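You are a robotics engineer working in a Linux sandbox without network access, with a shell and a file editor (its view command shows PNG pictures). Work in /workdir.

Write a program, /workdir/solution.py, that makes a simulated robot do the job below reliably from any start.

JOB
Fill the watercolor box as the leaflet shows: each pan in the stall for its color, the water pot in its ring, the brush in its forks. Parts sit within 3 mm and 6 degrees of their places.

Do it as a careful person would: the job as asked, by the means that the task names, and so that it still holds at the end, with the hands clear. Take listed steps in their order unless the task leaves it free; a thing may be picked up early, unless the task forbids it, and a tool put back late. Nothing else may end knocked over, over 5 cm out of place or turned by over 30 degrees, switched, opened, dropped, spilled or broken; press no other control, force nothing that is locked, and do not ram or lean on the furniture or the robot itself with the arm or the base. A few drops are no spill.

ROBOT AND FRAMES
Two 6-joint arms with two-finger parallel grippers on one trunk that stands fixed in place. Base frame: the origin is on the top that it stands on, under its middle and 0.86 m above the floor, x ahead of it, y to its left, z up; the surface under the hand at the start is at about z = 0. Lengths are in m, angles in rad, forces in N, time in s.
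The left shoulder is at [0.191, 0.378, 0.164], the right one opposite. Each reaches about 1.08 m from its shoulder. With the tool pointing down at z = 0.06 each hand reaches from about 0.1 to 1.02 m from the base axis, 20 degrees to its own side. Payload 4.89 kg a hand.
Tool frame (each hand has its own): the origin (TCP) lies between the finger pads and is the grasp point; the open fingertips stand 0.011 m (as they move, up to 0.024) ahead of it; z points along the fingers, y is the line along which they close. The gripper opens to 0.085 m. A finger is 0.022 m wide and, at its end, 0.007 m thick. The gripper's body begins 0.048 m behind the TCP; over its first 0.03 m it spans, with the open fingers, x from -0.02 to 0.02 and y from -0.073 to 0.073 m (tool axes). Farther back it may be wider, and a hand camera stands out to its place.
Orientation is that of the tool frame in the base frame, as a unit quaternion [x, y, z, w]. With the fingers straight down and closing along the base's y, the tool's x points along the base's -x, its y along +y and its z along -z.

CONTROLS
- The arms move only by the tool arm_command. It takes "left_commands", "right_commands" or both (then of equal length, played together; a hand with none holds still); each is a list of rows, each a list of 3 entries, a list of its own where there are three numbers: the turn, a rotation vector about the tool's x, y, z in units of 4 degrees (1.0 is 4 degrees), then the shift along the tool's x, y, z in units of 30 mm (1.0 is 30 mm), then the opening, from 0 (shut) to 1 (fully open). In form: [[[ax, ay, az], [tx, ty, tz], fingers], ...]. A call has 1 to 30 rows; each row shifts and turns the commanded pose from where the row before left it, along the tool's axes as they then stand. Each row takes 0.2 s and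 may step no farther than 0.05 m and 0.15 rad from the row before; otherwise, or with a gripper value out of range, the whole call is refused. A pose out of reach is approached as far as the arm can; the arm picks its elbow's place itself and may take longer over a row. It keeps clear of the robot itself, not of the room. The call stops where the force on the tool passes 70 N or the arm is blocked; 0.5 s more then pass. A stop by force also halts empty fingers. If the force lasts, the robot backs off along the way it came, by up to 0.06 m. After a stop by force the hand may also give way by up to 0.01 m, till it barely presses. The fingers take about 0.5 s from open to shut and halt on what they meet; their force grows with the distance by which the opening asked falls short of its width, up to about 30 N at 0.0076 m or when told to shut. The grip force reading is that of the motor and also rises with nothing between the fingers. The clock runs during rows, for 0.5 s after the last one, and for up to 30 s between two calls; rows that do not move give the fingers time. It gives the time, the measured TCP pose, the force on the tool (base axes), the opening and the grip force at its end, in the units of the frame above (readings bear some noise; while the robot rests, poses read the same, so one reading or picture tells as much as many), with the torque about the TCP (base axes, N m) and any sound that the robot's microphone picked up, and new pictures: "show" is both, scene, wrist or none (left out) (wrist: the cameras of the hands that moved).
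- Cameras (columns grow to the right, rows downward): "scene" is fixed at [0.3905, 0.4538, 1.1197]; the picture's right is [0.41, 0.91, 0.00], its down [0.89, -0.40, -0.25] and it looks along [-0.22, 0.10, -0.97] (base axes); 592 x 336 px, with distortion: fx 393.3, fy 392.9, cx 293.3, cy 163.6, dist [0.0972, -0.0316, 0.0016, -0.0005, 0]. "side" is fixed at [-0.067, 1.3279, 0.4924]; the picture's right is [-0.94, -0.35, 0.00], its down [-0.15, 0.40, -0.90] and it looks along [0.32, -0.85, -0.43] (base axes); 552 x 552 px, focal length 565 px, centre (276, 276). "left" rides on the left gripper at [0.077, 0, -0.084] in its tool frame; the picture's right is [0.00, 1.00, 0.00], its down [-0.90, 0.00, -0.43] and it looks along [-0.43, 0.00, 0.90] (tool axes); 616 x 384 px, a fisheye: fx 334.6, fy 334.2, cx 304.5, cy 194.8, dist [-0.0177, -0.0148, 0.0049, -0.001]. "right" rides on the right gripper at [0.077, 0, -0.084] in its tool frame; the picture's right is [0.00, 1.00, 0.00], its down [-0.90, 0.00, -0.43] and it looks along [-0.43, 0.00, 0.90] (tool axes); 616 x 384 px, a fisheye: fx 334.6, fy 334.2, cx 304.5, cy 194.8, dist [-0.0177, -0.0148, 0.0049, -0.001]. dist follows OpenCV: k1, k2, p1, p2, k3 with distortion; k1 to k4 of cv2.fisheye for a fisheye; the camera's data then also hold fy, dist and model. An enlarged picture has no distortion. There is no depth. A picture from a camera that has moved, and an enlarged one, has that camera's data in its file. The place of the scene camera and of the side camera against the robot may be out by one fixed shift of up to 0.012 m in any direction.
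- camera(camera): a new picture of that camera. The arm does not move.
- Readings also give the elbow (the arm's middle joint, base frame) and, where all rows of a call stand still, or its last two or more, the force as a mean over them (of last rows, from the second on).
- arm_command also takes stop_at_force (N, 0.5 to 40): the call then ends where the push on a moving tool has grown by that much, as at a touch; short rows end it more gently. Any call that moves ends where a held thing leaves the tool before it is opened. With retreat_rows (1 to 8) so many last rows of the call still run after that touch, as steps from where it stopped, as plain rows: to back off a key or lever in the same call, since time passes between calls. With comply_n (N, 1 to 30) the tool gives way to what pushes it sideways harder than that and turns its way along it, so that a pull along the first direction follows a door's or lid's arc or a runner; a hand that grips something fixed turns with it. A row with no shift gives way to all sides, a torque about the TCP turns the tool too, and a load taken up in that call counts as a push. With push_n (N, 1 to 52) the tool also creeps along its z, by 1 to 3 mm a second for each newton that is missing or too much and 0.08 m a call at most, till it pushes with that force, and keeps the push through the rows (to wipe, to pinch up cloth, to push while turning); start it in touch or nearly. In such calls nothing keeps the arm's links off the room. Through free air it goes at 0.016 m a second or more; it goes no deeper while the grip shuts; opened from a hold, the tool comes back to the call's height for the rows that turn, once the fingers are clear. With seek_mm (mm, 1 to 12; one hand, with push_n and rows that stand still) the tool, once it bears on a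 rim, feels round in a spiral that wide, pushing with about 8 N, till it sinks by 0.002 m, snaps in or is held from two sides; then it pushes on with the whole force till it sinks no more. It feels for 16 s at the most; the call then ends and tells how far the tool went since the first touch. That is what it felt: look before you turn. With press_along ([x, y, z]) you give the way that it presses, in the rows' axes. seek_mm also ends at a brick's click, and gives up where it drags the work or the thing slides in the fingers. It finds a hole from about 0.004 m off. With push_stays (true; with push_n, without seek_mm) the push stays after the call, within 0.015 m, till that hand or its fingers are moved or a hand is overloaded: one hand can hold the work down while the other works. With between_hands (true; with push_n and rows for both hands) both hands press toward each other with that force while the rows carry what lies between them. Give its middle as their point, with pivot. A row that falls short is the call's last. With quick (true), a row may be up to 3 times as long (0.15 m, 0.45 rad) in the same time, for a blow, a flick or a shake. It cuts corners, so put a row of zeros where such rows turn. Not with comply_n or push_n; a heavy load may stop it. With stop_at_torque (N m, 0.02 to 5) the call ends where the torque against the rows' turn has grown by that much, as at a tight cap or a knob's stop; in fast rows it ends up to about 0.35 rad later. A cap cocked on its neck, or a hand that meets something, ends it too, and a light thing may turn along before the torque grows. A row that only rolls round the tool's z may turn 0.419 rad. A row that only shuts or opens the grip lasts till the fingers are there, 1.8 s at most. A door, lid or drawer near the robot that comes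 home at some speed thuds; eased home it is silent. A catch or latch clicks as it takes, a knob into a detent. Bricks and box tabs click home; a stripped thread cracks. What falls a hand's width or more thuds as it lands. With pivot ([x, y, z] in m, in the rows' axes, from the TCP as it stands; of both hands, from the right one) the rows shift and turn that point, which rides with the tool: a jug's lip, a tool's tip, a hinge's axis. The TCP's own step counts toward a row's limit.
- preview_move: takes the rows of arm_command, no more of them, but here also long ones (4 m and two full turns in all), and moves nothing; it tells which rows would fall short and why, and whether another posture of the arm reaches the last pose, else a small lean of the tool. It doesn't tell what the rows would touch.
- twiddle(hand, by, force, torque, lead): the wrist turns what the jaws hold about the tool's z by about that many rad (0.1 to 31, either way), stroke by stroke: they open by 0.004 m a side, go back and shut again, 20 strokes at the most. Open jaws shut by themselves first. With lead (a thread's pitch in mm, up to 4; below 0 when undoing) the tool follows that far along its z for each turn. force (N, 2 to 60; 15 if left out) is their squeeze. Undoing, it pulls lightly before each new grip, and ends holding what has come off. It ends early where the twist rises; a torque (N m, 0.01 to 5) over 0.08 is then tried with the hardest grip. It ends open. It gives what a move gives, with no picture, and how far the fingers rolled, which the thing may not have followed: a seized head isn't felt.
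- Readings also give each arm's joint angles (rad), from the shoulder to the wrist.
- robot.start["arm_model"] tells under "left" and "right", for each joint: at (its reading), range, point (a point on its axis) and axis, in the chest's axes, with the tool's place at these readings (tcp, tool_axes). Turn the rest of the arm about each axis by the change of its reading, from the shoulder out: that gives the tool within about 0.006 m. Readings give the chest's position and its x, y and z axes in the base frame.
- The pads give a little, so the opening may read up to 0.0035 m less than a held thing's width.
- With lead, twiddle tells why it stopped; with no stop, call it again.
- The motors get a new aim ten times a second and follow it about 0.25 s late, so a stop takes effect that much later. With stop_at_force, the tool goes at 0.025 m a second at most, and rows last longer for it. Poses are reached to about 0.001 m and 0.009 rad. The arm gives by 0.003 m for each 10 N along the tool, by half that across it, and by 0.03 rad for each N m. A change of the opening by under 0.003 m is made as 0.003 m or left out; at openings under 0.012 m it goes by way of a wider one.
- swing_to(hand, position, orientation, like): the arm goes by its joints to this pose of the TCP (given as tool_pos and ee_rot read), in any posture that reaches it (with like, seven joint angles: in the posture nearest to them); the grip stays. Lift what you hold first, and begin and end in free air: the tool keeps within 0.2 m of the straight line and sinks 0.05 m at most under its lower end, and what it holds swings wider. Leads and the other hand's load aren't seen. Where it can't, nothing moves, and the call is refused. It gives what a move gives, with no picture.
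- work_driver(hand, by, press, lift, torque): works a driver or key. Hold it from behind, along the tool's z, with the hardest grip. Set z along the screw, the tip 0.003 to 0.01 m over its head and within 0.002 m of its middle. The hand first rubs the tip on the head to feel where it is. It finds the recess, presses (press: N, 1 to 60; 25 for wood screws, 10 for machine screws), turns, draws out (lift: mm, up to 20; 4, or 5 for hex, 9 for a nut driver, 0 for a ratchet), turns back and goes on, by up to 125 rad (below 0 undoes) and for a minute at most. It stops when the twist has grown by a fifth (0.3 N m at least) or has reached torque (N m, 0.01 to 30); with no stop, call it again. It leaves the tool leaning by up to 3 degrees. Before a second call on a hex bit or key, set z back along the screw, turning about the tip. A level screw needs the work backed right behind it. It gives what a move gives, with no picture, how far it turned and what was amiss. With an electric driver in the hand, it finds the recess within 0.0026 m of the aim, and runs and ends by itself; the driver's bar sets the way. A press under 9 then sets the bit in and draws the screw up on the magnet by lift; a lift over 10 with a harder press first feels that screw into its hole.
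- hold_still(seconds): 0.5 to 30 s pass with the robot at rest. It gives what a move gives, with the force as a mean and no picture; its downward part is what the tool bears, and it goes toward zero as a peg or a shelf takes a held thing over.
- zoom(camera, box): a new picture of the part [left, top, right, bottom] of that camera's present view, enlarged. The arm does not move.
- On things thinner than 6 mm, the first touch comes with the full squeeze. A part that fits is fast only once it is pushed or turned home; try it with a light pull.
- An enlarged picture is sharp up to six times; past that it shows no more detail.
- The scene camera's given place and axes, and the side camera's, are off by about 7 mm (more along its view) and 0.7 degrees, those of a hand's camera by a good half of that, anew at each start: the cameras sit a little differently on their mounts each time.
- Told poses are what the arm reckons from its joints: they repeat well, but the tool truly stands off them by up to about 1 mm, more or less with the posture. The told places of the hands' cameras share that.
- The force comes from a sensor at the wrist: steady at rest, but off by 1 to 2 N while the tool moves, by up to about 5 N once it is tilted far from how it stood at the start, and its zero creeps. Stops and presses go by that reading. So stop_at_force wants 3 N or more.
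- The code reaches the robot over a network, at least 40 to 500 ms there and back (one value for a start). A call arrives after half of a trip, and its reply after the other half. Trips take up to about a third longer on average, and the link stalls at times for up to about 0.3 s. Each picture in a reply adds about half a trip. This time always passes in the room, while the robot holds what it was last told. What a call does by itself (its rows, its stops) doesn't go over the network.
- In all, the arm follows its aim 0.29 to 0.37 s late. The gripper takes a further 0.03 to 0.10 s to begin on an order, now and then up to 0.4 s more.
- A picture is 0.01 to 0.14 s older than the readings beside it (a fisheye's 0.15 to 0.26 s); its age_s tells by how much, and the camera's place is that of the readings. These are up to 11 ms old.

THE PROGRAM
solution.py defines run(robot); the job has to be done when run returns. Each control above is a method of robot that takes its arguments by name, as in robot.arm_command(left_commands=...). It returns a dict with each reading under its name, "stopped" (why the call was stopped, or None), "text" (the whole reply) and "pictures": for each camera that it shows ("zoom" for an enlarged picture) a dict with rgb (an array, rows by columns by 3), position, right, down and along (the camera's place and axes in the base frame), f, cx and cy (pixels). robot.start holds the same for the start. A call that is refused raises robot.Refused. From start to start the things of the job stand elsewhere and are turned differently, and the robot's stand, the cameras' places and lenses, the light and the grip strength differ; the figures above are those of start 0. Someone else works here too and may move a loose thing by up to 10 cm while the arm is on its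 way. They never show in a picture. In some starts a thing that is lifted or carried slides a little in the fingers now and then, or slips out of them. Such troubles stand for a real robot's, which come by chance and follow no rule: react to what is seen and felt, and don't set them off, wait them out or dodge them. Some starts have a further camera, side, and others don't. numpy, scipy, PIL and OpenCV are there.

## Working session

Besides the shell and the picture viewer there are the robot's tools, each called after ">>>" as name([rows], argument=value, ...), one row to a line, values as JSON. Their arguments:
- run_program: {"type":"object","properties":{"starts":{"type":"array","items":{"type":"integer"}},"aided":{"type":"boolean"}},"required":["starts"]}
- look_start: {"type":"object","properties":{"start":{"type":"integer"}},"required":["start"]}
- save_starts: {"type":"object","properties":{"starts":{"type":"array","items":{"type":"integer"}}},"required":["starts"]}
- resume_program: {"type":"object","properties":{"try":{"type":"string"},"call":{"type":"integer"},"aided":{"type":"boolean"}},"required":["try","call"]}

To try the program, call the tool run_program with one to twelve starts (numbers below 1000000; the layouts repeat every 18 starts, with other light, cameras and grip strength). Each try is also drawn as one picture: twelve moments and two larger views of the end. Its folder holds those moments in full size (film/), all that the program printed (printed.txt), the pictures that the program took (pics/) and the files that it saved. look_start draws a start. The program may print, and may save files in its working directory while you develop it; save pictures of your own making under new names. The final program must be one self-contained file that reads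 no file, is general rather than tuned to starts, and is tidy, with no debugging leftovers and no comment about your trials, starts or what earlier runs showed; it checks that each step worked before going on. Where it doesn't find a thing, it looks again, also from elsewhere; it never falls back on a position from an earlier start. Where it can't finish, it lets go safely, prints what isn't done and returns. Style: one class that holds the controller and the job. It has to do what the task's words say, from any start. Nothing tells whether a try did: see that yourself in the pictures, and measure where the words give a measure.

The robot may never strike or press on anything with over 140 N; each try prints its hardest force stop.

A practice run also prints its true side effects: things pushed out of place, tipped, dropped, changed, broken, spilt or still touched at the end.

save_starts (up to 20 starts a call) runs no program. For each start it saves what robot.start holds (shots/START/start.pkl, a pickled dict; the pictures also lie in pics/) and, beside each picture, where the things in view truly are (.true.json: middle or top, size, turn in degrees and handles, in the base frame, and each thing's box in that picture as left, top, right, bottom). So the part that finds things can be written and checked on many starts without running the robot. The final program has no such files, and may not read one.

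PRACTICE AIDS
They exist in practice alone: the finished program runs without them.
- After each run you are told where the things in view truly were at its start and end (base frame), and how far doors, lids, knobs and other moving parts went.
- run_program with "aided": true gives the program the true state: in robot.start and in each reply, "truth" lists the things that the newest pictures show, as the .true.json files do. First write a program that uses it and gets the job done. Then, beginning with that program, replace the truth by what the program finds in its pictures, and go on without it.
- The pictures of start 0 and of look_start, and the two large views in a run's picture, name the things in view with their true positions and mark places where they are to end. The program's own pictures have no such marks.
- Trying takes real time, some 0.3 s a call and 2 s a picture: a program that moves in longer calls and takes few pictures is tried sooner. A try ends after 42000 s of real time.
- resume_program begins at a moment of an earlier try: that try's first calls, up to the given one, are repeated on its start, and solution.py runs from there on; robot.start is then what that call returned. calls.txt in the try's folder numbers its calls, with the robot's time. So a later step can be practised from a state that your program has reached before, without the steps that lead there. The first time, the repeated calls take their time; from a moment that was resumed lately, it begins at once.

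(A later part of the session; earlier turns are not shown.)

>>> run_program(starts=[212,213,214,215,216,217])

```text
start 212: the program ran to its end; ended at 4875 s after 1600 calls; force stops 0; side effects: none; picture: runs/019_start212/film.png
truly, at the start (base frame, m): paint pan middle [0.397, 0.351, 0.016], turned -88.0 degrees; paint pan middle [0.294, 0.726, 0.016], turned 91.0 degrees; paint pan middle [0.264, 0.249, 0.016], turned 44.0 degrees; paint pan middle [0.136, 0.718, 0.012], turned -179.0 degrees; paint pan middle [0.298, 0.771, 0.016], turned -119.0 degrees; paint pan middle [0.364, 0.218, 0.016], turned -172.0 degrees; paint pan middle [0.39, 0.798, 0.016], turned -73.0 degrees; paint pan middle [0.23, 0.308, 0.016], turned -153.0 degrees; paint pan middle [0.357, 0.661, 0.016], turned -72.0 degrees; paint pan middle [0.406, 0.276, 0.014], turned 131.0 degrees; water pot middle [0.157, 0.846, 0.021], turned -143.0 degrees; pocket brush middle [0.356, 0.308, 0.013], turned -90.0 degrees; ink bottle middle [0.767, 0.063, 0.321], turned -89.0 degrees; glass mulling slab middle [0.52, -0.05, 0.005], turned -90.0 degrees; ink bottle middle [0.762, 0.113, 0.321], turned -71.0 degrees; glass muller middle [0.33, -0.05, 0.05], turned 90.0 degrees
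truly, at the end (base frame, m): paint pan middle [0.263, 0.604, 0.02], turned 90.0 degrees; paint pan middle [0.263, 0.577, 0.02], turned 90.0 degrees; paint pan middle [0.331, 0.482, 0.02], turned 32.0 degrees; paint pan middle [0.263, 0.52, 0.02], turned -90.0 degrees; paint pan middle [0.262, 0.493, 0.02], turned 90.0 degrees; paint pan middle [0.364, 0.218, 0.016], turned -172.0 degrees; paint pan middle [0.201, 0.576, 0.02], turned 90.0 degrees; paint pan middle [0.23, 0.432, 0.026], turned 112.0 degrees; paint pan middle [0.201, 0.521, 0.02], turned 90.0 degrees; paint pan middle [0.371, 0.48, 0.02], turned -85.0 degrees; water pot middle [0.157, 0.846, 0.021], turned -143.0 degrees; pocket brush middle [0.354, 0.308, 0.013], turned -90.0 degrees; watercolor box middle [0.281, 0.52, 0.02], turned -90.0 degrees; watercolor parts board middle [0.28, 0.52, 0.006], turned -90.0 degrees; watercolor leaflet middle [0.552, 0.548, 0.133], turned -86.0 degrees; rinsing jar middle [0.49, 0.23, 0.05], turned 90.0 degrees
truly, parts that move: ultrasonic run key slides from 0 (shut) to 4 (open) mm: -0 at the start, -0 to -0 on the way, -0 at the end; brush spinner crank turns from 0 (shut) to 360 (open) degrees: 0 at the start, 0 to 0 on the way, 0 at the end
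t should be
red pan: it isn't held as it should be
red pan: it isn't held as it should be
yellow pan: it isn't held as it should be
black pan: the box isn't where it was
black pan: it isn't held as it should be
black pan: it isn't where it was
black pan: it isn't where it was
black pan: the fingers met something on the way down
black pan: the fingers met something on the way down
black pan: the fingers met something on the way down
teal pan: it isn't held as it should be
brown pan: it isn't held as it should be
green pan: it isn't held as it should be
green pan: it isn't where it was
green pan: it isn't where it was
green pan: it isn't where it was
Traceback (most recent call last):
  File "solution.py", line 1182, in fill
    self.pick(part, plan)
    ~~~~~~~~~^^^^^^^^^^^^
  File "solution.py", line 1098, in pick
    raise RuntimeError("it isn't where it was")
RuntimeError: it isn't where it was

During handling of the above exception, another exception occurred:

Traceback (most recent call last):
  File "solution.py", line 1306, in run
    try: J.run()
         ~~~~~^^
  File "solution.py", line 1212, in run
    self.work()
    ~~~~~~~~~^^
  File "solution.py", line 1204, in work
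    self.fill(part)
    ~~~~~~~~~^^^^^^
  File "solution.py", line 1186, in fill
    self.retreat()
    ~~~~~~~~~~~~^^
  File "solution.py", line 1278, in retreat
    s.say('MISHAP',sys.exc_info()[1]); Job.retreat(s)
                                       ~~~~~~~~~~~^^^
  File "solution.py", line 1167, in retreat
    self.grip(self.width)
    ~~~~~~~~~^^^^^^^^^^^^
  File "solution.py", line 1303, in grip
    Job.grip(s,w); s.say('  grip %.1f -> %.1f'%(w*1000,s.state['left_opening']*1000),s.state['left_grasp_force'],s.state['left_force'])
    ~~~~~~~~^^^^^
  File "solution.py", line 445, in grip
    self.command([np.eye(4)] * 3)
    ~~~~~~~~~~~~^^^^^^^^^^^^^^^^^
  File "solution.py", line 1300, in command
    T=s.tool(); Job.command(s,steps,hand,**o)
                ~~~~~~~~~~~^^^^^^^^^^^^^^^^^^
  File "solution.py", line 410, in command
    self.state = self.robot.arm_command(**{f"{hand}_commands": rows}, **options)
                 ~~~~~~~~~~~~~~~~~~~~~~^^^^^^^^^^^^^^^^^^^^^^^^^^^^^^^^^^^^^^^^^
  File "solution.py", line 1239, in g
    if s.n>CAP*(2 if FAULT else 1): raise ValueError('call cap')
                                    ^^^^^^^^^^^^^^^^^^^^^^^^^^^^
ValueError: call cap
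END ['red pan', 'black pan', 'green pan', 'blue pan', 'water pot', 'brush'] 9592s real, 2177s cpu

start 213: the program ran to its end; ended at 1082 s after 447 calls; force stops 0; side effects: none; picture: runs/019_start213/film.png
truly, at the start (base frame, m): paint pan middle [0.325, 0.216, 0.016], turned 104.0 degrees; paint pan middle [0.294, 0.771, 0.016], turned -151.0 degrees; paint pan middle [0.234, 0.225, 0.016], turned -89.0 degrees; paint pan middle [0.3, 0.85, 0.012], turned 90.0 degrees; paint pan middle [0.413, 0.704, 0.012], turned 90.0 degrees; paint pan middle [0.152, 0.219, 0.014], turned -43.0 degrees; paint pan middle [0.24, 0.82, 0.016], turned 72.0 degrees; paint pan middle [0.244, 0.358, 0.016], turned 152.0 degrees; paint pan middle [0.373, 0.796, 0.016], turned -144.0 degrees; paint pan middle [0.408, 0.309, 0.014], turned -151.0 degrees; water pot middle [0.353, 0.701, 0.025], turned -115.0 degrees; pocket brush middle [0.356, 0.308, 0.013], turned -90.0 degrees; yellow t-shirt middle [0.242, 0.97, 0.032], its own corners (two of the hem, then the upper outer ends) [[0.186, 0.932, 0.001], [0.226, 0.953, 0.001], [0.322, 0.922, 0.005], [0.203, 1.061, 0.001]], the middle of its top edge [0.318, 1.017, 0.009], 23% lying open; rinsing jar middle [0.49, 0.23, 0.05], turned 90.0 degrees; glass mulling slab middle [0.52, -0.05, 0.005], turned -90.0 degrees; glass muller middle [0.33, -0.05, 0.05], turned 90.0 degrees
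truly, at the end (base frame, m): paint pan middle [0.262, 0.604, 0.02], turned -90.0 degrees; paint pan middle [0.262, 0.576, 0.02], turned 91.0 degrees; paint pan middle [0.262, 0.548, 0.02], turned 90.0 degrees; paint pan middle [0.262, 0.52, 0.02], turned 90.0 degrees; paint pan middle [0.262, 0.492, 0.02], turned -90.0 degrees; paint pan middle [0.2, 0.604, 0.02], turned 90.0 degrees; paint pan middle [0.2, 0.576, 0.02], turned 90.0 degrees; paint pan middle [0.2, 0.548, 0.02], turned -90.0 degrees; paint pan middle [0.2, 0.52, 0.02], turned 90.0 degrees; paint pan middle [0.202, 0.472, 0.028], turned 90.0 degrees; water pot middle [0.254, 0.445, 0.029], turned -153.0 degrees; pocket brush middle [0.231, 0.532, 0.028], turned -90.0 degrees; watercolor box middle [0.28, 0.52, 0.02], turned -90.0 degrees; watercolor parts board middle [0.28, 0.52, 0.006], turned -90.0 degrees; watercolor leaflet middle [0.571, 0.563, 0.133], turned -89.0 degrees; brush spinner crank middle [0.548, -0.4, 0.046], turned to 0.0 degrees (shut 0.0, open 360.0)
truly, parts that move: brush spinner crank turns from 0 (shut) to 360 (open) degrees: 0 at the start, 0 to 0 on the way, 0 at the end; ultrasonic run key slides from 0 (shut) to 4 (open) mm: -0 at the start, -0 to -0 on the way, -0 at the end; painting bench bottom right drawer slides from 0 (shut) to 601 (open) mm: 0 at the start, 0 to 0 on the way, 0 at the end
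red pan: it isn't held as it should be
yellow pan: it isn't held as it should be
black pan: it isn't held as it should be
teal pan: it isn't held as it should be
brown pan: it isn't held as it should be
water pot: it isn't held as it should be
brush: it isn't held as it should be
Not in place: black pan.
END ['black pan'] 2940s real, 543s cpu

start 214: the program ran to its end; ended at 6964 s after 1600 calls; force stops 0; side effects: none; picture: runs/019_start214/film.png
truly, at the start (base frame, m): paint pan middle [0.303, 0.235, 0.016], turned 79.0 degrees; paint pan middle [0.349, 0.789, 0.016], turned -115.0 degrees; paint pan middle [0.15, 0.312, 0.013], turned 149.0 degrees; paint pan middle [0.412, 0.657, 0.013], turned 77.0 degrees; paint pan middle [0.257, 0.67, 0.016], turned 147.0 degrees; paint pan middle [0.412, 0.247, 0.013], turned -80.0 degrees; paint pan middle [0.146, 0.835, 0.012], turned -61.0 degrees; paint pan middle [0.285, 0.376, 0.016], turned 111.0 degrees; paint pan middle [0.276, 0.803, 0.016], turned 99.0 degrees; paint pan middle [0.252, 0.194, 0.012], turned 8.0 degrees; water pot middle [0.337, 0.711, 0.025], turned 106.0 degrees; pocket brush middle [0.356, 0.308, 0.013], turned -90.0 degrees; yellow t-shirt middle [0.242, 0.97, 0.032], its own corners (two of the hem, then the upper outer ends) [[0.186, 0.932, 0.001], [0.226, 0.953, 0.001], [0.322, 0.922, 0.005], [0.203, 1.061, 0.001]], the middle of its top edge [0.318, 1.017, 0.009], 23% lying open; airbrush colour cup middle [0.38, 0.91, 0.016], turned 90.0 degrees; airbrush colour cup middle [0.38, 0.97, 0.016], turned 90.0 degrees; separated paint bottle middle [0.38, 1.08, 0.048], turned 90.0 degrees
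truly, at the end (base frame, m): paint pan middle [0.26, 0.603, 0.02], turned 90.0 degrees; paint pan middle [0.259, 0.576, 0.02], turned -90.0 degrees; paint pan middle [0.26, 0.548, 0.02], turned 90.0 degrees; paint pan middle [0.259, 0.519, 0.02], turned -90.0 degrees; paint pan middle [0.28, 0.32, 0.016], turned 120.0 degrees; paint pan middle [0.197, 0.603, 0.02], turned 90.0 degrees; paint pan middle [0.198, 0.576, 0.02], turned 90.0 degrees; paint pan middle [0.198, 0.547, 0.02], turned 90.0 degrees; paint pan middle [0.198, 0.519, 0.02], turned -90.0 degrees; paint pan middle [0.198, 0.491, 0.02], turned -90.0 degrees; water pot middle [0.459, 0.477, 0.018], turned -175.0 degrees; pocket brush middle [0.228, 0.531, 0.028], turned -90.0 degrees; watercolor box middle [0.278, 0.52, 0.02], turned -90.0 degrees; watercolor parts board middle [0.279, 0.52, 0.006], turned -90.0 degrees; watercolor leaflet middle [0.569, 0.523, 0.133], turned -84.0 degrees; painting bench top left drawer middle [0.277, 0.68, -0.13], slid to 0.0 (shut 0.0, open 0.601)
truly, parts that move: brush spinner crank turns from 0 (shut) to 360 (open) degrees: 0 at the start, 0 to 0 on the way, 0 at the end; ultrasonic run key slides from 0 (shut) to 4 (open) mm: -0 at the start, -0 to -0 on the way, -0 at the end; painting bench top left drawer slides from 0 (shut) to 601 (open) mm: 0 at the start, 0 to 0 on the way, 0 at the end; painting bench top right drawer slides from 0 (shut) to 601 (open) mm: 0 at the start, 0 to 0 on the way, 0 at the end; painting bench bottom left drawer slides from 0 (shut) to 601 (open) mm: 0 at the start, 0 to 0 on the way, 0 at the end
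pan: it isn't held as it should be
brown pan: it isn't where it was
green pan: it isn't held as it should be
blue pan: it isn't held as it should be
water pot: it isn't held as it should be
water pot: it isn't held as it should be
water pot: it isn't held as it should be
water pot: it isn't held as it should be
water pot: it isn't held as it should be
water pot: it isn't held as it should be
water pot: it isn't held as it should be
brush: it isn't held as it should be
purple pan: it isn't held as it should be
pink pan: it isn't held as it should be
pink pan: it isn't where it was
pink pan: it isn't where it was
pink pan: it isn't where it was
Traceback (most recent call last):
  File "solution.py", line 1306, in run
    try: J.run()
         ~~~~~^^
  File "solution.py", line 1212, in run
    self.work()
    ~~~~~~~~~^^
  File "solution.py", line 1204, in work
    self.fill(part)
    ~~~~~~~~~^^^^^^
  File "solution.py", line 1178, in fill
    self.locate(part)
    ~~~~~~~~~~~^^^^^^
  File "solution.py", line 986, in locate
    sightings.append(self.measure(part, sightings[-1].pose))
                     ~~~~~~~~~~~~^^^^^^^^^^^^^^^^^^^^^^^^^^
  File "solution.py", line 1289, in measure
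    s.depth+=1; r=Job.measure(s,part,guess); s.depth-=1
                  ~~~~~~~~~~~^^^^^^^^^^^^^^
  File "solution.py", line 960, in measure
    views = self.inspect(self.surround(part, guess, 20 * MM), 0.2, 2, SLANT if overturned else 1,
  File "solution.py", line 496, in inspect
    self.move(route)
    ~~~~~~~~~^^^^^^^
  File "solution.py", line 1285, in move
    try: ok=Job.move(s,poses,hand,**kw); return ok
            ~~~~~~~~^^^^^^^^^^^^^^^^^^^
  File "solution.py", line 430, in move
    self.command(np.linalg.inv(leg[:-1]) @ leg[1:], hand, **options)
    ~~~~~~~~~~~~^^^^^^^^^^^^^^^^^^^^^^^^^^^^^^^^^^^^^^^^^^^^^^^^^^^^
  File "solution.py", line 1300, in command
    T=s.tool(); Job.command(s,steps,hand,**o)
                ~~~~~~~~~~~^^^^^^^^^^^^^^^^^^
  File "solution.py", line 410, in command
    self.state = self.robot.arm_command(**{f"{hand}_commands": rows}, **options)
                 ~~~~~~~~~~~~~~~~~~~~~~^^^^^^^^^^^^^^^^^^^^^^^^^^^^^^^^^^^^^^^^^
  File "solution.py", line 1239, in g
    if s.n>CAP*(2 if FAULT else 1): raise ValueError('call cap')
                                    ^^^^^^^^^^^^^^^^^^^^^^^^^^^^
ValueError: call cap
END ['purple pan', 'pink pan', 'water pot'] 16541s real, 5258s cpu

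start 215: the program ran to its end; ended at 2611 s after 1129 calls; force stops 0; side effects: none; picture: runs/019_start215/film.png
truly, at the start (base frame, m): paint pan middle [0.165, 0.2, 0.013], turned 4.0 degrees; paint pan middle [0.145, 0.716, 0.012], turned -155.0 degrees; paint pan middle [0.195, 0.254, 0.016], turned 96.0 degrees; paint pan middle [0.348, 0.783, 0.016], turned 179.0 degrees; paint pan middle [0.264, 0.84, 0.013], turned -27.0 degrees; paint pan middle [0.215, 0.362, 0.016], turned 122.0 degrees; paint pan middle [0.248, 0.783, 0.016], turned 171.0 degrees; paint pan middle [0.289, 0.281, 0.016], turned -159.0 degrees; paint pan middle [0.258, 0.661, 0.016], turned -46.0 degrees; paint pan middle [0.41, 0.358, 0.012], turned 0.0 degrees; water pot middle [0.349, 0.846, 0.021], turned 16.0 degrees; pocket brush middle [0.356, 0.308, 0.013], turned -90.0 degrees; airbrush colour cup middle [0.38, 0.91, 0.016], turned 90.0 degrees; airbrush colour cup middle [0.38, 0.97, 0.016], turned 90.0 degrees; ultrasonic run key middle [0.471, 0.858, 0.03], slid to -0.0 (shut 0.0, open 0.004); yellow t-shirt middle [0.242, 0.97, 0.032], its own corners (two of the hem, then the upper outer ends) [[0.186, 0.932, 0.001], [0.226, 0.953, 0.001], [0.322, 0.922, 0.005], [0.203, 1.061, 0.001]], the middle of its top edge [0.318, 1.017, 0.009], 23% lying open
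truly, at the end (base frame, m): paint pan middle [0.262, 0.603, 0.02], turned 90.0 degrees; paint pan middle [0.262, 0.575, 0.02], turned 91.0 degrees; paint pan middle [0.262, 0.547, 0.02], turned 90.0 degrees; paint pan middle [0.262, 0.52, 0.02], turned -90.0 degrees; paint pan middle [0.262, 0.492, 0.02], turned -90.0 degrees; paint pan middle [0.2, 0.603, 0.02], turned -90.0 degrees; paint pan middle [0.2, 0.575, 0.02], turned 90.0 degrees; paint pan middle [0.2, 0.547, 0.02], turned 90.0 degrees; paint pan middle [0.2, 0.52, 0.02], turned -90.0 degrees; paint pan middle [0.2, 0.491, 0.02], turned 90.0 degrees; water pot middle [0.255, 0.444, 0.029], turned 92.0 degrees; pocket brush middle [0.231, 0.532, 0.028], turned -90.0 degrees; watercolor box middle [0.28, 0.519, 0.02], turned -90.0 degrees; watercolor parts board middle [0.28, 0.52, 0.006], turned -90.0 degrees; painting bench top left drawer middle [0.277, 0.68, -0.13], slid to 0.0 (shut 0.0, open 0.601); airbrush colour cup middle [0.38, 0.91, 0.016], turned 90.0 degrees
truly, parts that move: ultrasonic run key slides from 0 (shut) to 4 (open) mm: -0 at the start, -0 to -0 on the way, -0 at the end; brush spinner crank turns from 0 (shut) to 360 (open) degrees: 0 at the start, 0 to 0 on the way, 0 at the end; painting bench top left drawer slides from 0 (shut) to 601 (open) mm: 0 at the start, 0 to 0 on the way, 0 at the end; painting bench top right drawer slides from 0 (shut) to 601 (open) mm: 0 at the start, 0 to 0 on the way, 0 at the end; painting bench bottom left drawer slides from 0 (shut) to 601 (open) mm: 0 at the start, 0 to 0 on the way, 0 at the end; painting bench bottom right drawer slides from 0 (shut) to 601 (open) mm: 0 at the start, 0 to 0 on the way, 0 at the end
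purple pan: it isn't held as it should be
orange pan: it isn't held as it should be
pink pan: it isn't held as it should be
red pan: it isn't held as it should be
yellow pan: it isn't held as it should be
black pan: it isn't held as it should be
teal pan: it isn't held as it should be
brown pan: it isn't held as it should be
green pan: it isn't held as it should be
blue pan: it isn't held as it should be
water pot: it isn't held as it should be
brush: it isn't held as it should be
brush: the fingers met something on the way down
The box is filled.
END [] 5170s real, 638s cpu

start 216: the program ran to its end; ended at 1327 s after 538 calls; force stops 0; side effects: none; picture: runs/019_start216/film.png
truly, at the start (base frame, m): paint pan middle [0.253, 0.667, 0.016], turned 130.0 degrees; paint pan middle [0.352, 0.668, 0.016], turned 97.0 degrees; paint pan middle [0.269, 0.22, 0.016], turned -75.0 degrees; paint pan middle [0.144, 0.762, 0.008], turned -3.0 degrees; paint pan middle [0.328, 0.8, 0.016], turned 77.0 degrees; paint pan middle [0.233, 0.312, 0.016], turned 23.0 degrees; paint pan middle [0.223, 0.803, 0.016], turned 164.0 degrees; paint pan middle [0.177, 0.222, 0.016], turned -161.0 degrees; paint pan middle [0.148, 0.834, 0.013], turned -101.0 degrees; paint pan middle [0.291, 0.346, 0.016], turned -149.0 degrees; water pot middle [0.266, 0.73, 0.025], turned 52.0 degrees; pocket brush middle [0.356, 0.308, 0.013], turned -90.0 degrees; airbrush colour cup middle [0.38, 0.91, 0.016], turned 90.0 degrees; airbrush colour cup middle [0.38, 0.97, 0.016], turned 90.0 degrees; ultrasonic run key middle [0.471, 0.858, 0.03], slid to -0.0 (shut 0.0, open 0.004); yellow t-shirt middle [0.242, 0.97, 0.032], its own corners (two of the hem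, then the upper outer ends) [[0.186, 0.932, 0.001], [0.226, 0.953, 0.001], [0.322, 0.922, 0.005], [0.203, 1.061, 0.001]], the middle of its top edge [0.318, 1.017, 0.009], 23% lying open
truly, at the end (base frame, m): paint pan middle [0.263, 0.604, 0.02], turned -90.0 degrees; paint pan middle [0.263, 0.575, 0.02], turned 90.0 degrees; paint pan middle [0.263, 0.548, 0.02], turned -90.0 degrees; paint pan middle [0.263, 0.52, 0.02], turned -90.0 degrees; paint pan middle [0.263, 0.491, 0.02], turned 90.0 degrees; paint pan middle [0.201, 0.603, 0.02], turned 90.0 degrees; paint pan middle [0.201, 0.576, 0.02], turned 90.0 degrees; paint pan middle [0.201, 0.548, 0.02], turned -90.0 degrees; paint pan middle [0.201, 0.52, 0.02], turned -90.0 degrees; paint pan middle [0.201, 0.492, 0.02], turned -90.0 degrees; water pot middle [0.255, 0.445, 0.029], turned -17.0 degrees; pocket brush middle [0.232, 0.532, 0.028], turned -90.0 degrees; watercolor box middle [0.281, 0.52, 0.02], turned -90.0 degrees; watercolor parts board middle [0.28, 0.52, 0.006], turned -90.0 degrees; painting bench top left drawer middle [0.277, 0.68, -0.13], slid to 0.0 (shut 0.0, open 0.601); watercolor leaflet middle [0.535, 0.554, 0.133], turned -85.0 degrees
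truly, parts that move: ultrasonic run key slides from 0 (shut) to 4 (open) mm: -0 at the start, -0 to -0 on the way, -0 at the end; brush spinner crank turns from 0 (shut) to 360 (open) degrees: 0 at the start, 0 to 0 on the way, 0 at the end; painting bench top left drawer slides from 0 (shut) to 601 (open) mm: 0 at the start, 0 to 0 on the way, 0 at the end; painting bench top right drawer slides from 0 (shut) to 601 (open) mm: 0 at the start, 0 to 0 on the way, 0 at the end; painting bench bottom left drawer slides from 0 (shut) to 601 (open) mm: 0 at the start, 0 to 0 on the way, 0 at the end; painting bench bottom right drawer slides from 0 (shut) to 601 (open) mm: 0 at the start, 0 to 0 on the way, 0 at the end
purple pan: it isn't held as it should be
pink pan: it isn't held as it should be
red pan: it isn't held as it should be
yellow pan: it isn't held as it should be
brown pan: it isn't held as it should be
green pan: it isn't held as it should be
water pot: it isn't held as it should be
brush: it isn't held as it should be
The box is filled.
END [] 2983s real, 324s cpu

start 217: the program ran to its end; ended at 7879 s after 1600 calls; force stops 0; side effects: none; picture: runs/019_start217/film.png
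truly, at the start (base frame, m): paint pan middle [0.214, 0.228, 0.016], turned 162.0 degrees; paint pan middle [0.351, 0.66, 0.016], turned -14.0 degrees; paint pan middle [0.159, 0.197, 0.013], turned 2.0 degrees; paint pan middle [0.336, 0.735, 0.016], turned -139.0 degrees; paint pan middle [0.21, 0.765, 0.016], turned 97.0 degrees; paint pan middle [0.15, 0.303, 0.013], turned -65.0 degrees; paint pan middle [0.405, 0.82, 0.015], turned -149.0 degrees; paint pan middle [0.219, 0.276, 0.016], turned -104.0 degrees; paint pan middle [0.278, 0.844, 0.013], turned 40.0 degrees; paint pan middle [0.205, 0.368, 0.016], turned -85.0 degrees; water pot middle [0.19, 0.829, 0.025], turned 98.0 degrees; pocket brush middle [0.356, 0.308, 0.013], turned -90.0 degrees; rinsing jar middle [0.49, 0.23, 0.05], turned 90.0 degrees; glass mulling slab middle [0.52, -0.05, 0.005], turned -90.0 degrees; glass muller middle [0.33, -0.05, 0.05], turned 90.0 degrees; ink bottle middle [0.762, 0.113, 0.321], turned -71.0 degrees
truly, at the end (base frame, m): paint pan middle [0.263, 0.603, 0.02], turned -90.0 degrees; paint pan middle [0.262, 0.575, 0.02], turned -90.0 degrees; paint pan middle [0.263, 0.547, 0.02], turned 91.0 degrees; paint pan middle [0.263, 0.519, 0.02], turned -90.0 degrees; paint pan middle [0.262, 0.492, 0.02], turned -90.0 degrees; paint pan middle [0.2, 0.604, 0.02], turned 90.0 degrees; paint pan middle [0.201, 0.575, 0.02], turned -90.0 degrees; paint pan middle [0.201, 0.547, 0.02], turned -90.0 degrees; paint pan middle [0.201, 0.519, 0.02], turned -90.0 degrees; paint pan middle [0.201, 0.492, 0.02], turned -90.0 degrees; water pot middle [0.196, 0.882, 0.019], turned 176.0 degrees; pocket brush middle [0.232, 0.531, 0.028], turned -90.0 degrees; watercolor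 box middle [0.28, 0.519, 0.02], turned -90.0 degrees; watercolor parts board middle [0.28, 0.52, 0.006], turned -90.0 degrees; watercolor leaflet middle [0.558, 0.507, 0.133], turned -95.0 degrees; brush spinner crank middle [0.548, -0.4, 0.046], turned to 0.0 degrees (shut 0.0, open 360.0)
truly, parts that move: brush spinner crank turns from 0 (shut) to 360 (open) degrees: 0 at the start, 0 to 0 on the way, 0 at the end; ultrasonic run key slides from 0 (shut) to 4 (open) mm: -0 at the start, -0 to -0 on the way, -0 at the end
purple pan: it isn't held as it should be
pink pan: it isn't held as it should be
teal pan: it isn't held as it should be
brown pan: it isn't held as it should be
green pan: it isn't held as it should be
blue pan: it isn't held as it should be
water pot: it isn't held as it should be
water pot: it isn't held as it should be
water pot: it isn't where it was
water pot: it isn't held as it should be
brush: it isn't held as it should be
water pot: it isn't held as it should be
Traceback (most recent call last):
  File "solution.py", line 1306, in run
    try: J.run()
         ~~~~~^^
  File "solution.py", line 1212, in run
    self.work()
    ~~~~~~~~~^^
  File "solution.py", line 1204, in work
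    self.fill(part)
    ~~~~~~~~~^^^^^^
  File "solution.py", line 1178, in fill
    self.locate(part)
    ~~~~~~~~~~~^^^^^^
  File "solution.py", line 983, in locate
    sightings.append(self.measure(part, guess))
                     ~~~~~~~~~~~~^^^^^^^^^^^^^
  File "solution.py", line 1289, in measure
    s.depth+=1; r=Job.measure(s,part,guess); s.depth-=1
                  ~~~~~~~~~~~^^^^^^^^^^^^^^
  File "solution.py", line 960, in measure
    views = self.inspect(self.surround(part, guess, 20 * MM), 0.2, 2, SLANT if overturned else 1,
  File "solution.py", line 496, in inspect
    self.move(route)
    ~~~~~~~~~^^^^^^^
  File "solution.py", line 1285, in move
    try: ok=Job.move(s,poses,hand,**kw); return ok
            ~~~~~~~~^^^^^^^^^^^^^^^^^^^
  File "solution.py", line 430, in move
    self.command(np.linalg.inv(leg[:-1]) @ leg[1:], hand, **options)
    ~~~~~~~~~~~~^^^^^^^^^^^^^^^^^^^^^^^^^^^^^^^^^^^^^^^^^^^^^^^^^^^^
  File "solution.py", line 1300, in command
    T=s.tool(); Job.command(s,steps,hand,**o)
                ~~~~~~~~~~~^^^^^^^^^^^^^^^^^^
  File "solution.py", line 410, in command
    self.state = self.robot.arm_command(**{f"{hand}_commands": rows}, **options)
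                 ~~~~~~~~~~~~~~~~~~~~~~^^^^^^^^^^^^^^^^^^^^^^^^^^^^^^^^^^^^^^^^^
  File "solution.py", line 1239, in g
    if s.n>CAP*(2 if FAULT else 1): raise ValueError('call cap')
                                    ^^^^^^^^^^^^^^^^^^^^^^^^^^^^
ValueError: call cap
END ['water pot'] 18510s real, 6168s cpu
```

```bash
cd /workdir && for s in 212 213; do echo "== $s"; grep -E 'INJECT|MEASURE|PLAN|MISHAP|SEATED |SEEK|SHORT|BOX|REVIEW' runs/019_start$s/dev.txt | cut -c1-150 | awk '!/MEASURE/ || $0 !~ / 0\.[0-4][0-9] /' | head -120; done
```

```text
== 212
[17 36s] BOX [230.95 521.08  11.96] [-0.   0.  -0.4] fix [ -0.2  -5.9 -10.3  -0.    0.1   0.3] [ 0.08 -0.12]
[29 127s]   MEASURE purple pan [27, 29] 0.99 [299.1 771.3  15.4] up 1.00
[29 127s] PLAN purple pan direct 24 6.0 [151.  20.] [-0. 20.] [291. 776.  40.] [270. 493.  45.]
[36 148s] INJECT purple pan [300. 553.  78.]
[37 149s]   MOVE-SHORT go [29.9 60.  -2.2  4.7 -5.2 39.1] F [1.1, 0.7, -0.1] open 0.016  ([-0.916, -0.241, 0.0, 2.475, 2.012, 1.67, -0.222], array([-0
[37 149s] MISHAP it isn't held as it should be
[50 170s]   MEASURE purple pan [48, 50] 0.99 [317.  589.3  19.5] up 1.00
[50 170s] PLAN purple pan direct 24 6.0 [98. 10.] [-0. 10.] [317. 591.  44.] [263. 493.  46.]
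[67 202s]   MEASURE purple pan [65, 67] 1.00 [262.5 492.6  21.1] up 1.00
[67 202s] SEATED purple pan [0.2 0.9 1.1] up [ 1.01 -0.04] yaw -0.3
[71 208s]   MEASURE orange pan [69, 71] 0.91 [295.  726.1  15.7] up 1.00
[71 208s] PLAN orange pan direct 24 6.0 [ 0. 15.] [-0. 15.] [298. 727.  40.] [266. 576.  46.]
[88 238s]   MEASURE orange pan [86, 88] 0.99 [262.1 575.7  20.4] up 1.00
[88 238s] SEATED orange pan [-0.3  0.2  0.5] up [0.24 0.95] yaw -0.5
[92 244s]   MEASURE pink pan [90, 92] 0.98 [136.7 718.   12.1] up 0.00
[92 244s] PLAN pink pan direct 36 6.0 [  0. -30.] [90. 60.] [118. 718.  27.] [262. 534.  40.]
[99 265s] INJECT pink pan [262. 534.  76.]
[100 266s]   MOVE-SHORT go [-0.1  0.2  1.1 -0.3 -0.3  0. ] F [-0.3, 1.4, 0.8] open 0.0279  ([-1.37, 0.138, 0.0, 2.313, 1.408, 1.4, 0.094], array([90.,
[100 266s] MISHAP it isn't held as it should be
[118 304s]   MEASURE pink pan [116, 118] 0.99 [324.2 583.   19.7] up 1.00
[118 304s] PLAN pink pan direct 36 6.0 [69. 20.] [90. 20.] [326. 588.  43.] [262. 525.  44.]
[135 333s]   MEASURE pink pan [133, 135] 0.99 [263.6 521.1  20.5] up 1.00
[135 333s] SEATED pink pan [0.6 0.2 0.5] up [-0.19 -0.1 ] yaw -0.3
[139 340s]   MEASURE red pan [137, 139] 1.00 [264.9 249.8  15.4] up 1.00
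[139 340s] PLAN red pan direct 36 6.0 [43. 15.] [90. 15.] [267. 252.  39.] [263. 552.  45.]
[146 358s] INJECT red pan [265. 551.  80.]
[147 359s]   MOVE-SHORT go [ 1.8 -0.8 -0.1 -0.   0.  -0.3] F [0.0, -0.2, -0.1] open 0.0279  ([-1.251, -0.431, 0.0, 2.574, 1.892, 1.492, 0.3], array([9
[147 359s] MISHAP it isn't held as it should be
[172 421s]   MEASURE red pan [170, 172] 0.51 [361.5 324.8  26.9] up 0.18
[305 780s] PLAN red pan STAGE 36 6.0 [-0. 10.] [120.   0.] [365. 325.  45.] [308. 741.  38.]
[310 812s] MISHAP it isn't held as it should be
[332 868s]   MEASURE red pan [330, 332] 0.53 [348.2 331.5  18. ] up -0.07
[340 891s]   MEASURE red pan [338, 340] 0.56 [351.3 332.8  24.8] up 0.17
[348 922s]   MEASURE red pan [346, 348] 0.54 [347.5 328.   18.7] up -0.00
[352 938s]   MEASURE red pan [350, 352] 0.55 [347.6 329.   17.9] up -0.00
[356 954s]   MEASURE red pan [354, 356] 0.56 [348.1 331.7  19.2] up -0.09
[360 972s]   MEASURE red pan [358, 360] 0.50 [346.9 330.3  18.7] up -0.06
[376 1035s]   MEASURE red pan [374, 376] 0.51 [347.9 312.3  33.3] up -0.03
[460 1340s]   MEASURE red pan [458, 460] 0.51 [356.  301.5  36.1] up -0.11
[476 1393s] PLAN red pan STAGE 36 6.0 [-0. 30.] [ -0. -50.] [364. 333.  47.] [288. 741.  33.]
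[479 1406s] MISHAP it isn't where it was
[496 1450s]   MEASURE red pan [494, 496] 0.51 [347.7 333.6  19.1] up -0.07
[500 1466s]   MEASURE red pan [498, 500] 0.52 [347.4 332.6  18.3] up -0.02
[512 1508s]   MEASURE red pan [510, 512] 0.52 [347.4 324.6  19.8] up -0.03
[516 1522s]   MEASURE red pan [514, 516] 0.51 [347.1 325.6  18.9] up -0.03
[532 1572s]   MEASURE red pan [530, 532] 0.52 [348.  329.1  18.2] up -0.07
[630 1849s]   MEASURE red pan [628, 630] 0.57 [347.9 329.1  19. ] up -0.05
[634 1866s]   MEASURE red pan [632, 634] 0.57 [347.3 329.6  18.3] up -0.00
[642 1894s]   MEASURE red pan [640, 642] 0.57 [347.6 328.9  18.2] up -0.00
[658 1937s] PLAN red pan STAGE 36 6.0 [-1. 40.] [ -0. -50.] [363. 329.  42.] [284. 741.  32.]
[664 1972s] MISHAP it isn't held as it should be
[702 2072s]   MEASURE red pan [700, 702] 0.51 [347.6 329.4  19.1] up -0.03
[786 2322s]   MEASURE red pan [784, 786] 0.52 [347.9 329.6  18.2] up -0.07
[834 2442s] PLAN red pan STAGE 36 6.0 [ 0. 44.] [ -0. -50.] [365. 329.  41.] [284. 741.  32.]
[840 2476s] MISHAP it isn't held as it should be
[858 2519s]   MEASURE red pan [856, 858] 0.52 [346.4 330.7  18.9] up -0.05
[862 2534s]   MEASURE red pan [860, 862] 0.55 [346.1 322.4  18.2] up -0.00
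[870 2567s]   MEASURE red pan [868, 870] 0.50 [345.8 332.2  19.5] up -0.05
[874 2582s]   MEASURE red pan [872, 874] 0.52 [345.9 332.2  19.2] up 0.00
[878 2597s]   MEASURE red pan [876, 878] 0.50 [346.1 333.6  19.1] up -0.09
[914 2720s]   MEASURE red pan [912, 914] 0.50 [364.  328.1  29.9] up 0.05
[986 2968s]   MEASURE red pan [984, 986] 0.52 [359.6 328.3  20.1] up 0.04
[1006 3024s] PLAN red pan STAGE 36 6.0 [-1. 40.] [ -0. -50.] [362. 323.  42.] [284. 741.  32.]
[1012 3060s] MISHAP it isn't held as it should be
[1034 3109s]   MEASURE red pan [1032, 1034] 0.50 [346.1 328.7  19.2] up -0.07
[1050 3155s]   MEASURE red pan [1048, 1050] 0.50 [346.2 328.9  18.8] up -0.06
[1163 3470s]   MEASURE red pan [1161, 1163] 0.51 [345.6 330.9  19.1] up -0.08
[1183 3528s] PLAN red pan STAGE 36 6.0 [-1. 45.] [ -0. -50.] [363. 331.  41.] [284. 741.  32.]
[1189 3564s] MISHAP it isn't held as it should be
[1195 3576s]   MEASURE yellow pan [1193, 1195] 0.85 [397.6 351.2  15. ] up 1.00
[1195 3576s] PLAN yellow pan STAGE 24 6.0 [2. 5.] [90.  5.] [400. 351.  38.] [308. 743.  39.]
[1202 3604s] INJECT yellow pan [308. 742.  73.]
[1203 3605s]   MOVE-SHORT go [ 0.8 -1.  -1.1 -0.   0.2 -0.1] F [-0.5, 0.5, 0.3] open 0.016  ([-1.265, 0.035, 0.0, 2.283, 2.234, 1.546, 0.302], array([
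[1203 3605s] MISHAP it isn't held as it should be
[1208 3611s]   MEASURE yellow pan [1206, 1208] 0.89 [333.3 722.9  15.4] up 1.00
[1208 3611s] PLAN yellow pan direct 36 6.0 [24.  5.] [90.  5.] [340. 726.  37.] [263. 613.  43.]
[1225 3645s]   MEASURE yellow pan [1223, 1225] 0.92 [262.5 604.3  20.3] up 1.00
[1225 3645s] SEATED yellow pan [-1.  -0.5  0.3] up [-0.9  -1.68] yaw -0.6
[1229 3653s]   MEASURE black pan [1227, 1229] 0.99 [407.4 276.5  14.5] up 0.94
[1229 3653s] PLAN black pan direct 24 6.0 [-140.   42.] [-0. 55.] [405. 267.  37.] [215. 493.  42.]
[1259 3731s] BOX [231.53 521.65  12.66] [ 0.   0.  -0.4] fix [  1.2  -5.6 -10.8   0.1  -0.1   0.4] [ 0.08 -0.12]
[1259 3731s] MISHAP the box isn't where it was
[1264 3744s]   MEASURE black pan [1262, 1264] 0.99 [405.4 277.4  14.9] up 0.94
[1264 3744s] PLAN black pan STAGE 24 6.0 [-140.   46.] [180.  60.] [394. 261.  38.] [283. 741.  35.]
[1272 3779s] INJECT black pan [429. 528. 270.]
[1273 3780s]   MOVE-SHORT go [ 145.7 -213.2  201.    86.3    6.1 -149.1] F [-1.0, 0.8, 0.4] open 0.016  ([-0.641, -0.305, 0.0, 2.023, 1.719, 1.571, -0
[1273 3780s] MISHAP it isn't held as it should be
[1286 3818s]   MEASURE black pan [1284, 1286] 0.60 [370.1 480.1  19.4] up -1.00
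[1298 3888s]   MEASURE black pan [1296, 1298] 0.67 [370.9 480.1  19.5] up -1.00
[1302 3904s]   MEASURE black pan [1300, 1302] 0.63 [370.3 479.8  19.6] up -1.00
[1302 3904s] PLAN black pan STAGE 36 6.0 [94. 60.] [ 90. -30.] [370. 495.  36.] [308. 726.  36.]
[1304 3932s] MISHAP it isn't where it was
[1310 3942s]   MEASURE black pan [1308, 1310] 0.58 [370.7 480.5  20.2] up -1.00
[1326 3999s]   MEASURE black pan [1324, 1326] 0.66 [370.2 480.3  20.1] up -1.00
[1326 3999s] PLAN black pan STAGE 36 6.0 [94. 60.] [120. -30.] [369. 495.  36.] [316. 728.  36.]
[1328 4022s] MISHAP it isn't where it was
[1333 4030s]   MEASURE black pan [1331, 1333] 0.74 [370.4 480.6  20.2] up -1.00
[1333 4030s] PLAN black pan STAGE 36 6.0 [94. 60.] [ 90. -30.] [369. 496.  36.] [308. 726.  36.]
[1337 4056s]   MOVE-SHORT pick [ 1.   0.6 12.  -0.2  0.   0.2] F [-1.0, 2.3, 3.2] open 0.0481 stopped in row 8 (left hand): the force on the tool chan
[1337 4056s] MISHAP the fingers met something on the way down
[1343 4066s]   MEASURE black pan [1341, 1343] 0.53 [371.2 480.3  19.1] up -0.99
[1351 4113s]   MEASURE black pan [1349, 1351] 0.93 [371.3 480.4  20.2] up -1.00
[1351 4113s] PLAN black pan STAGE 36 6.0 [-86. -30.] [180.  60.] [370. 491.  40.] [289. 741.  32.]
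[1355 4134s]   MOVE-SHORT pick [ 0.1  0.2 12.1 -0.  -0.  -0.1] F [-0.9, 1.6, 1.7] open 0.0481 stopped in row 8 (left hand): the force on the tool chan
[1355 4134s] MISHAP the fingers met something on the way down
[1361 4142s]   MEASURE black pan [1359, 1361] 0.90 [370.8 480.8  20.5] up -1.00
[1361 4142s] PLAN black pan STAGE 36 6.0 [-86. -45.] [-90.  45.] [369. 503.  38.] [308. 723.  43.]
[1365 4164s]   MOVE-SHORT pick [ 0.2  0.6  5.2  0.   0.1 -0. ] F [-1.7, 1.5, 2.2] open 0.0481 stopped in row 10 (left hand): the force on the tool cha
[1365 4164s] MISHAP the fingers met something on the way down
[1371 4174s]   MEASURE teal pan [1369, 1371] 0.99 [390.3 798.5  15.8] up 1.00
[1371 4174s] PLAN teal pan direct 24 6.0 [-164.   15.] [-0. 15.] [387. 798.  41.] [204. 578.  46.]
[1379 4204s] INJECT teal pan [235. 614.  79.]
[1380 4206s]   MOVE-SHORT go [31.  35.8 -2.4  8.  -5.1 32. ] F [0.0, 1.4, -0.2] open 0.016  ([-1.197, -0.375, 0.0, 2.597, 2.171, 1.742, -0.625], array
[1380 4206s] MISHAP it isn't held as it should be
[1385 4212s]   MEASURE teal pan [1383, 1385] 0.89 [254.8 652.7  15.8] up 1.00
[1385 4212s] PLAN teal pan direct 24 2.5 [22. 20.] [-0. 20.] [262. 656.  41.] [210. 578.  46.]
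[1402 4244s]   MEASURE teal pan [1400, 1402] 0.83 [201.2 578.   20.7] up 1.00
[1402 4244s] SEATED teal pan [-0.3  0.2  0. ] up [1.07 5.11] yaw -0.8
[1406 4250s]   MEASURE brown pan [1404, 1406] 0.99 [357.5 661.8  15.6] up 1.00
[1406 4250s] PLAN brown pan direct 24 6.0 [-162.   20.] [-1. 20.] [352. 660.  39.] [206. 522.  46.]
== 213
[17 33s] BOX [231.12 519.01  11.9 ] [-0.  -0.  -0.1] fix [-0.4 -2.2 -6.7  0.4 -0.5 -0.3] [ 0.1 -0.1]
[29 118s]   MEASURE purple pan [27, 29] 1.00 [413.7 702.5  12.2] up 0.96
[29 118s] PLAN purple pan direct 24 6.0 [0. 1.] [180. -15.] [411. 702.  38.] [272. 491.  45.]
[47 156s]   MEASURE purple pan [45, 47] 0.99 [262.  490.9  20.1] up 1.00
[47 156s] SEATED purple pan [ 0.2 -0.1  0.2] up [ 0.33 -0.74] yaw 0.5
[51 163s]   MEASURE orange pan [49, 51] 1.00 [294.3 769.6  16. ] up 1.00
[51 163s] PLAN orange pan direct 24 6.0 [119.  15.] [-0. 15.] [293. 773.  40.] [265. 575.  46.]
[68 195s]   MEASURE orange pan [66, 68] 0.99 [262.4 574.6  20.2] up 1.00
[68 195s] SEATED orange pan [ 0.2 -0.   0.3] up [ 0.59 -0.76] yaw 0.5
[72 202s]   MEASURE pink pan [70, 72] 0.80 [300.1 849.3  13.1] up 0.00
[72 202s] PLAN pink pan STAGE 36 6.0 [88. 40.] [-30. -50.] [300. 868.  25.] [270. 685.  35.]
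[83 234s]   MOVE-SHORT set_down [ 0.1  0.4  1.1  0.2 -0.1 -0. ] F [-2.8, 1.3, 3.4] open 0.0361 stopped in row 7 (left hand): the force on the tool cha
[89 244s]   MEASURE pink pan [87, 89] 1.00 [282.1 678.   16.1] up 1.00
[89 244s] PLAN pink pan direct 36 6.0 [-30.  15.] [90. 15.] [285. 676.  39.] [262. 522.  45.]
[106 274s]   MEASURE pink pan [104, 106] 1.00 [261.8 518.6  19.9] up 1.00
[106 274s] SEATED pink pan [-0.3 -0.6  0. ] up [ 0.11 -1.19] yaw 0.3
[110 282s]   MEASURE red pan [108, 110] 1.00 [234.2 224.2  16.2] up 1.00
[110 282s] PLAN red pan direct 36 6.0 [-89.  15.] [90. 15.] [234. 221.  39.] [262. 550.  45.]
[117 302s] INJECT red pan [286. 506.  79.]
[118 304s]   MOVE-SHORT go [ 24.2 -43.9  -0.8   2.   -1.5 -26.3] F [-0.6, -1.5, -0.5] open 0.028  ([-1.002, -0.436, 0.0, 2.58, 1.923, 1.529, 0.105], a
[118 304s] MISHAP it isn't held as it should be
[131 328s]   MEASURE red pan [129, 131] 0.99 [319.6 481.   19.7] up 1.00
[131 328s] PLAN red pan direct 36 6.0 [-22.  11.] [90. 10.] [321. 481.  42.] [262. 548.  44.]
[148 359s]   MEASURE red pan [146, 148] 0.99 [262.4 547.6  20. ] up 1.00
[148 359s] SEATED red pan [0.1 0.4 0.1] up [0.03 0.76] yaw -0.0
[152 366s]   MEASURE yellow pan [150, 152] 1.00 [325.4 215.1  15.6] up 1.00
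[152 366s] PLAN yellow pan direct 36 6.0 [-76.   5.] [90.  5.] [327. 207.  37.] [262. 611.  43.]
[159 387s] INJECT yellow pan [264. 611.  80.]
[160 388s]   MOVE-SHORT go [ 1.6  0.1  2.2  0.5 -0.  -0.4] F [-0.5, -0.8, 0.6] open 0.028  ([-1.274, -0.377, 0.0, 2.574, 2.122, 1.548, 0.288], array([
[160 388s] MISHAP it isn't held as it should be
[173 416s]   MEASURE yellow pan [171, 173] 0.92 [333.9 570.   20.2] up 1.00
[173 416s] PLAN yellow pan direct 36 6.0 [-24.   5.] [90.  5.] [341. 567.  41.] [262. 611.  43.]
[190 448s]   MEASURE yellow pan [188, 190] 0.99 [262.2 602.6  20.5] up 1.00
[190 448s] SEATED yellow pan [0.1 0.  0.6] up [-1.31  0.04] yaw -0.1
[194 456s]   MEASURE black pan [192, 194] 0.94 [408.3 307.9  13.8] up 0.93
[194 456s] PLAN black pan STAGE 36 6.0 [-154.   23.] [60. 40.] [402. 301.  36.] [289. 292.  35.]
[212 502s]   MEASURE black pan [210, 212] 1.00 [281.6 278.6  15.8] up 1.00
[212 502s] PLAN black pan direct 24 6.0 [-30.  25.] [-0. 25.] [285. 276.  39.] [204. 491.  45.]
[219 521s] INJECT black pan [204. 490.  79.]
[220 522s]   MOVE-SHORT go [-0.5 -1.  -1.1 -0.3 -0.4  0.2] F [-0.2, -1.5, -1.9] open 0.0157  ([-0.838, -0.529, 0.0, 2.642, 1.812, 1.88, -0.785], array
[220 522s] MISHAP it isn't held as it should be
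[225 529s]   MEASURE black pan [223, 225] 0.98 [202.1 471.1  28.3] up -0.26
[225 529s] NOT-SEATED black pan [  2.  -19.4   8.4] up [ 9.93 54.48] yaw 30.6
[225 529s] NOPLAN black pan
[229 567s]   MEASURE teal pan [227, 229] 1.00 [240.5 819.1  15.4] up 1.00
[229 567s] PLAN teal pan direct 24 6.0 [-18.  15.] [-0. 15.] [244. 818.  40.] [204. 575.  46.]
[236 583s] INJECT teal pan [204. 574.  80.]
[237 584s]   MOVE-SHORT go [ 1.  -0.5 -0.6  0.2 -0.1  0.1] F [0.1, -1.2, -0.8] open 0.016  ([-1.185, -0.52, 0.0, 2.655, 2.037, 1.813, -1.173], array([
[237 584s] MISHAP it isn't held as it should be
[250 607s]   MEASURE teal pan [248, 250] 1.00 [224.  642.   15.5] up 1.00
[250 607s] PLAN teal pan direct 36 6.0 [91. 40.] [90. 40.] [224. 654.  39.] [200. 587.  45.]
[267 634s]   MEASURE teal pan [265, 267] 0.99 [200.7 575.   19.7] up 1.00
[267 634s] SEATED teal pan [ 0.3 -0.2 -0.2] up [0.26 0.93] yaw -0.1
[271 639s]   MEASURE brown pan [269, 271] 1.00 [373.1 794.9  16.5] up 1.00
[271 639s] PLAN brown pan direct 24 6.0 [126.  25.] [ 0. 25.] [372. 796.  40.] [201. 519.  45.]
[278 659s] INJECT brown pan [226. 542.  96.]
[279 660s]   MOVE-SHORT go [24.6 22.7 15.5  2.4 -2.9 13.3] F [0.3, -1.4, -1.6] open 0.0157  ([-0.967, -0.424, 0.0, 2.545, 1.855, 1.848, -0.689], array
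[279 660s] MISHAP it isn't held as it should be
[284 666s]   MEASURE brown pan [282, 284] 0.53 [266.4 570.1  34.6] up 0.99
[288 675s]   MEASURE brown pan [286, 288] 0.99 [267.3 584.1  36.4] up 1.00
[288 675s] PLAN brown pan direct 24 6.0 [-1. 25.] [ 0. 25.] [268. 584.  60.] [201. 519.  45.]
[305 704s]   MEASURE brown pan [303, 305] 1.00 [200.4 519.1  19.7] up 1.00
[305 704s] SEATED brown pan [-0.5 -0.4 -0.2] up [ 0.02 -0.83] yaw -0.3
[309 710s]   MEASURE green pan [307, 309] 1.00 [244.  356.8  16.2] up 1.00
[309 710s] PLAN green pan direct 36 6.0 [-28.  35.] [90. 35.] [248. 355.  38.] [201. 552.  44.]
[326 742s]   MEASURE green pan [324, 326] 1.00 [200.8 546.7  19.7] up 1.00
[326 742s] SEATED green pan [ 0.4 -0.4 -0.2] up [0.03 0.96] yaw -0.0
[330 750s]   MEASURE blue pan [328, 330] 1.00 [151.7 218.   13.6] up 0.95
[330 750s] PLAN blue pan direct 36 6.0 [-40.  12.] [90. 15.] [151. 212.  38.] [200. 612.  44.]
[347 782s]   MEASURE blue pan [345, 347] 1.00 [200.8 603.2  20.3] up 1.00
[347 782s] SEATED blue pan [0.1 0.1 0.4] up [0.22 1.03] yaw -0.1
[351 791s]   MEASURE water pot [349, 351] 0.88 [353.3 700.   26. ] up 1.00
[351 791s] PLAN water pot direct 38 6.0 [94. 20.] [30. 20.] [352. 711.  48.] [265. 450.  52.]
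[358 832s] INJECT water pot [264. 450.  86.]
[359 832s]   MOVE-SHORT go [-1.2  0.4 -0.7  0.1 -0.6 -0.3] F [-0.1, -1.5, -0.5] open 0.03  ([-0.747, -0.442, 0.0, 2.552, 1.778, 1.642, -0.216], array(
[359 832s] MISHAP it isn't held as it should be
[364 838s]   MEASURE water pot [362, 364] 0.52 [269.1 497.1  56.4] up 0.56
[368 861s]   MEASURE water pot [366, 368] 0.64 [318.3 523.9  28.5] up -1.00
[376 907s]   MEASURE water pot [374, 376] 0.89 [318.5 523.6  29.4] up 1.00
[376 907s] PLAN water pot direct 38 6.0 [23. 15.] [15. 15.] [329. 528.  49.] [267. 447.  49.]
[393 959s]   MEASURE water pot [391, 393] 0.95 [254.7 443.8  30. ] up 1.00
[393 959s] SEATED water pot [-0.8 -0.1  1.1] up [ 0.9  -0.47] yaw 14.3
[397 965s]   MEASURE brush [395, 397] 0.97 [356.1 308.1  12.8] up 1.00
[397 965s] PLAN brush direct 9 6.0 [90. 30.] [90. 30.] [356. 311.  35.] [231. 535.  55.]
[404 983s] INJECT brush [232. 534.  90.]
[405 984s]   MOVE-SHORT go [ 0.9 -0.7  0.5  0.   0.1 -0.2] F [-1.0, -0.4, 0.2] open 0.0  ([-1.412, -0.382, 0.0, 2.515, 1.614, 1.496, 0.134], array([90
[405 984s] MISHAP it isn't held as it should be
[410 991s]   MEASURE brush [408, 410] 0.70 [249.8 571.9  32. ] up 1.00
[414 1000s]   MEASURE brush [412, 414] 0.78 [247.4 533.9  32.7] up 1.00
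[414 1000s] NOT-SEATED brush [16.   1.7  4.3] up [-0.  -0.1] yaw -3.7
[414 1000s] PLAN brush direct 9 6.0 [86. 30.] [90. 30.] [248. 537.  55.] [231. 535.  55.]
[431 1029s]   MEASURE brush [429, 431] 0.88 [231.3 532.1  28. ] up 1.00
[431 1029s] SEATED brush [-0.2 -0.3 -0.4] up [0.   0.33] yaw -0.3
[435 1035s] REVIEW ['black pan']
[439 1041s]   MEASURE black pan [437, 439] 0.97 [202.3 471.2  28.3] up -0.26
[439 1041s] NOT-SEATED black pan [  1.7 -19.8   8.4] up [ 9.19 54.62] yaw 30.6
[439 1041s] NOPLAN black pan
[443 1077s] REVIEW ['black pan']
[447 1082s]   MEASURE black pan [445, 447] 0.96 [202.3 471.1  28. ] up -0.25
[447 1082s] NOT-SEATED black pan [  1.8 -19.9   8.1] up [ 8.92 54.71] yaw 30.6
[447 1082s] NOPLAN black pan
```

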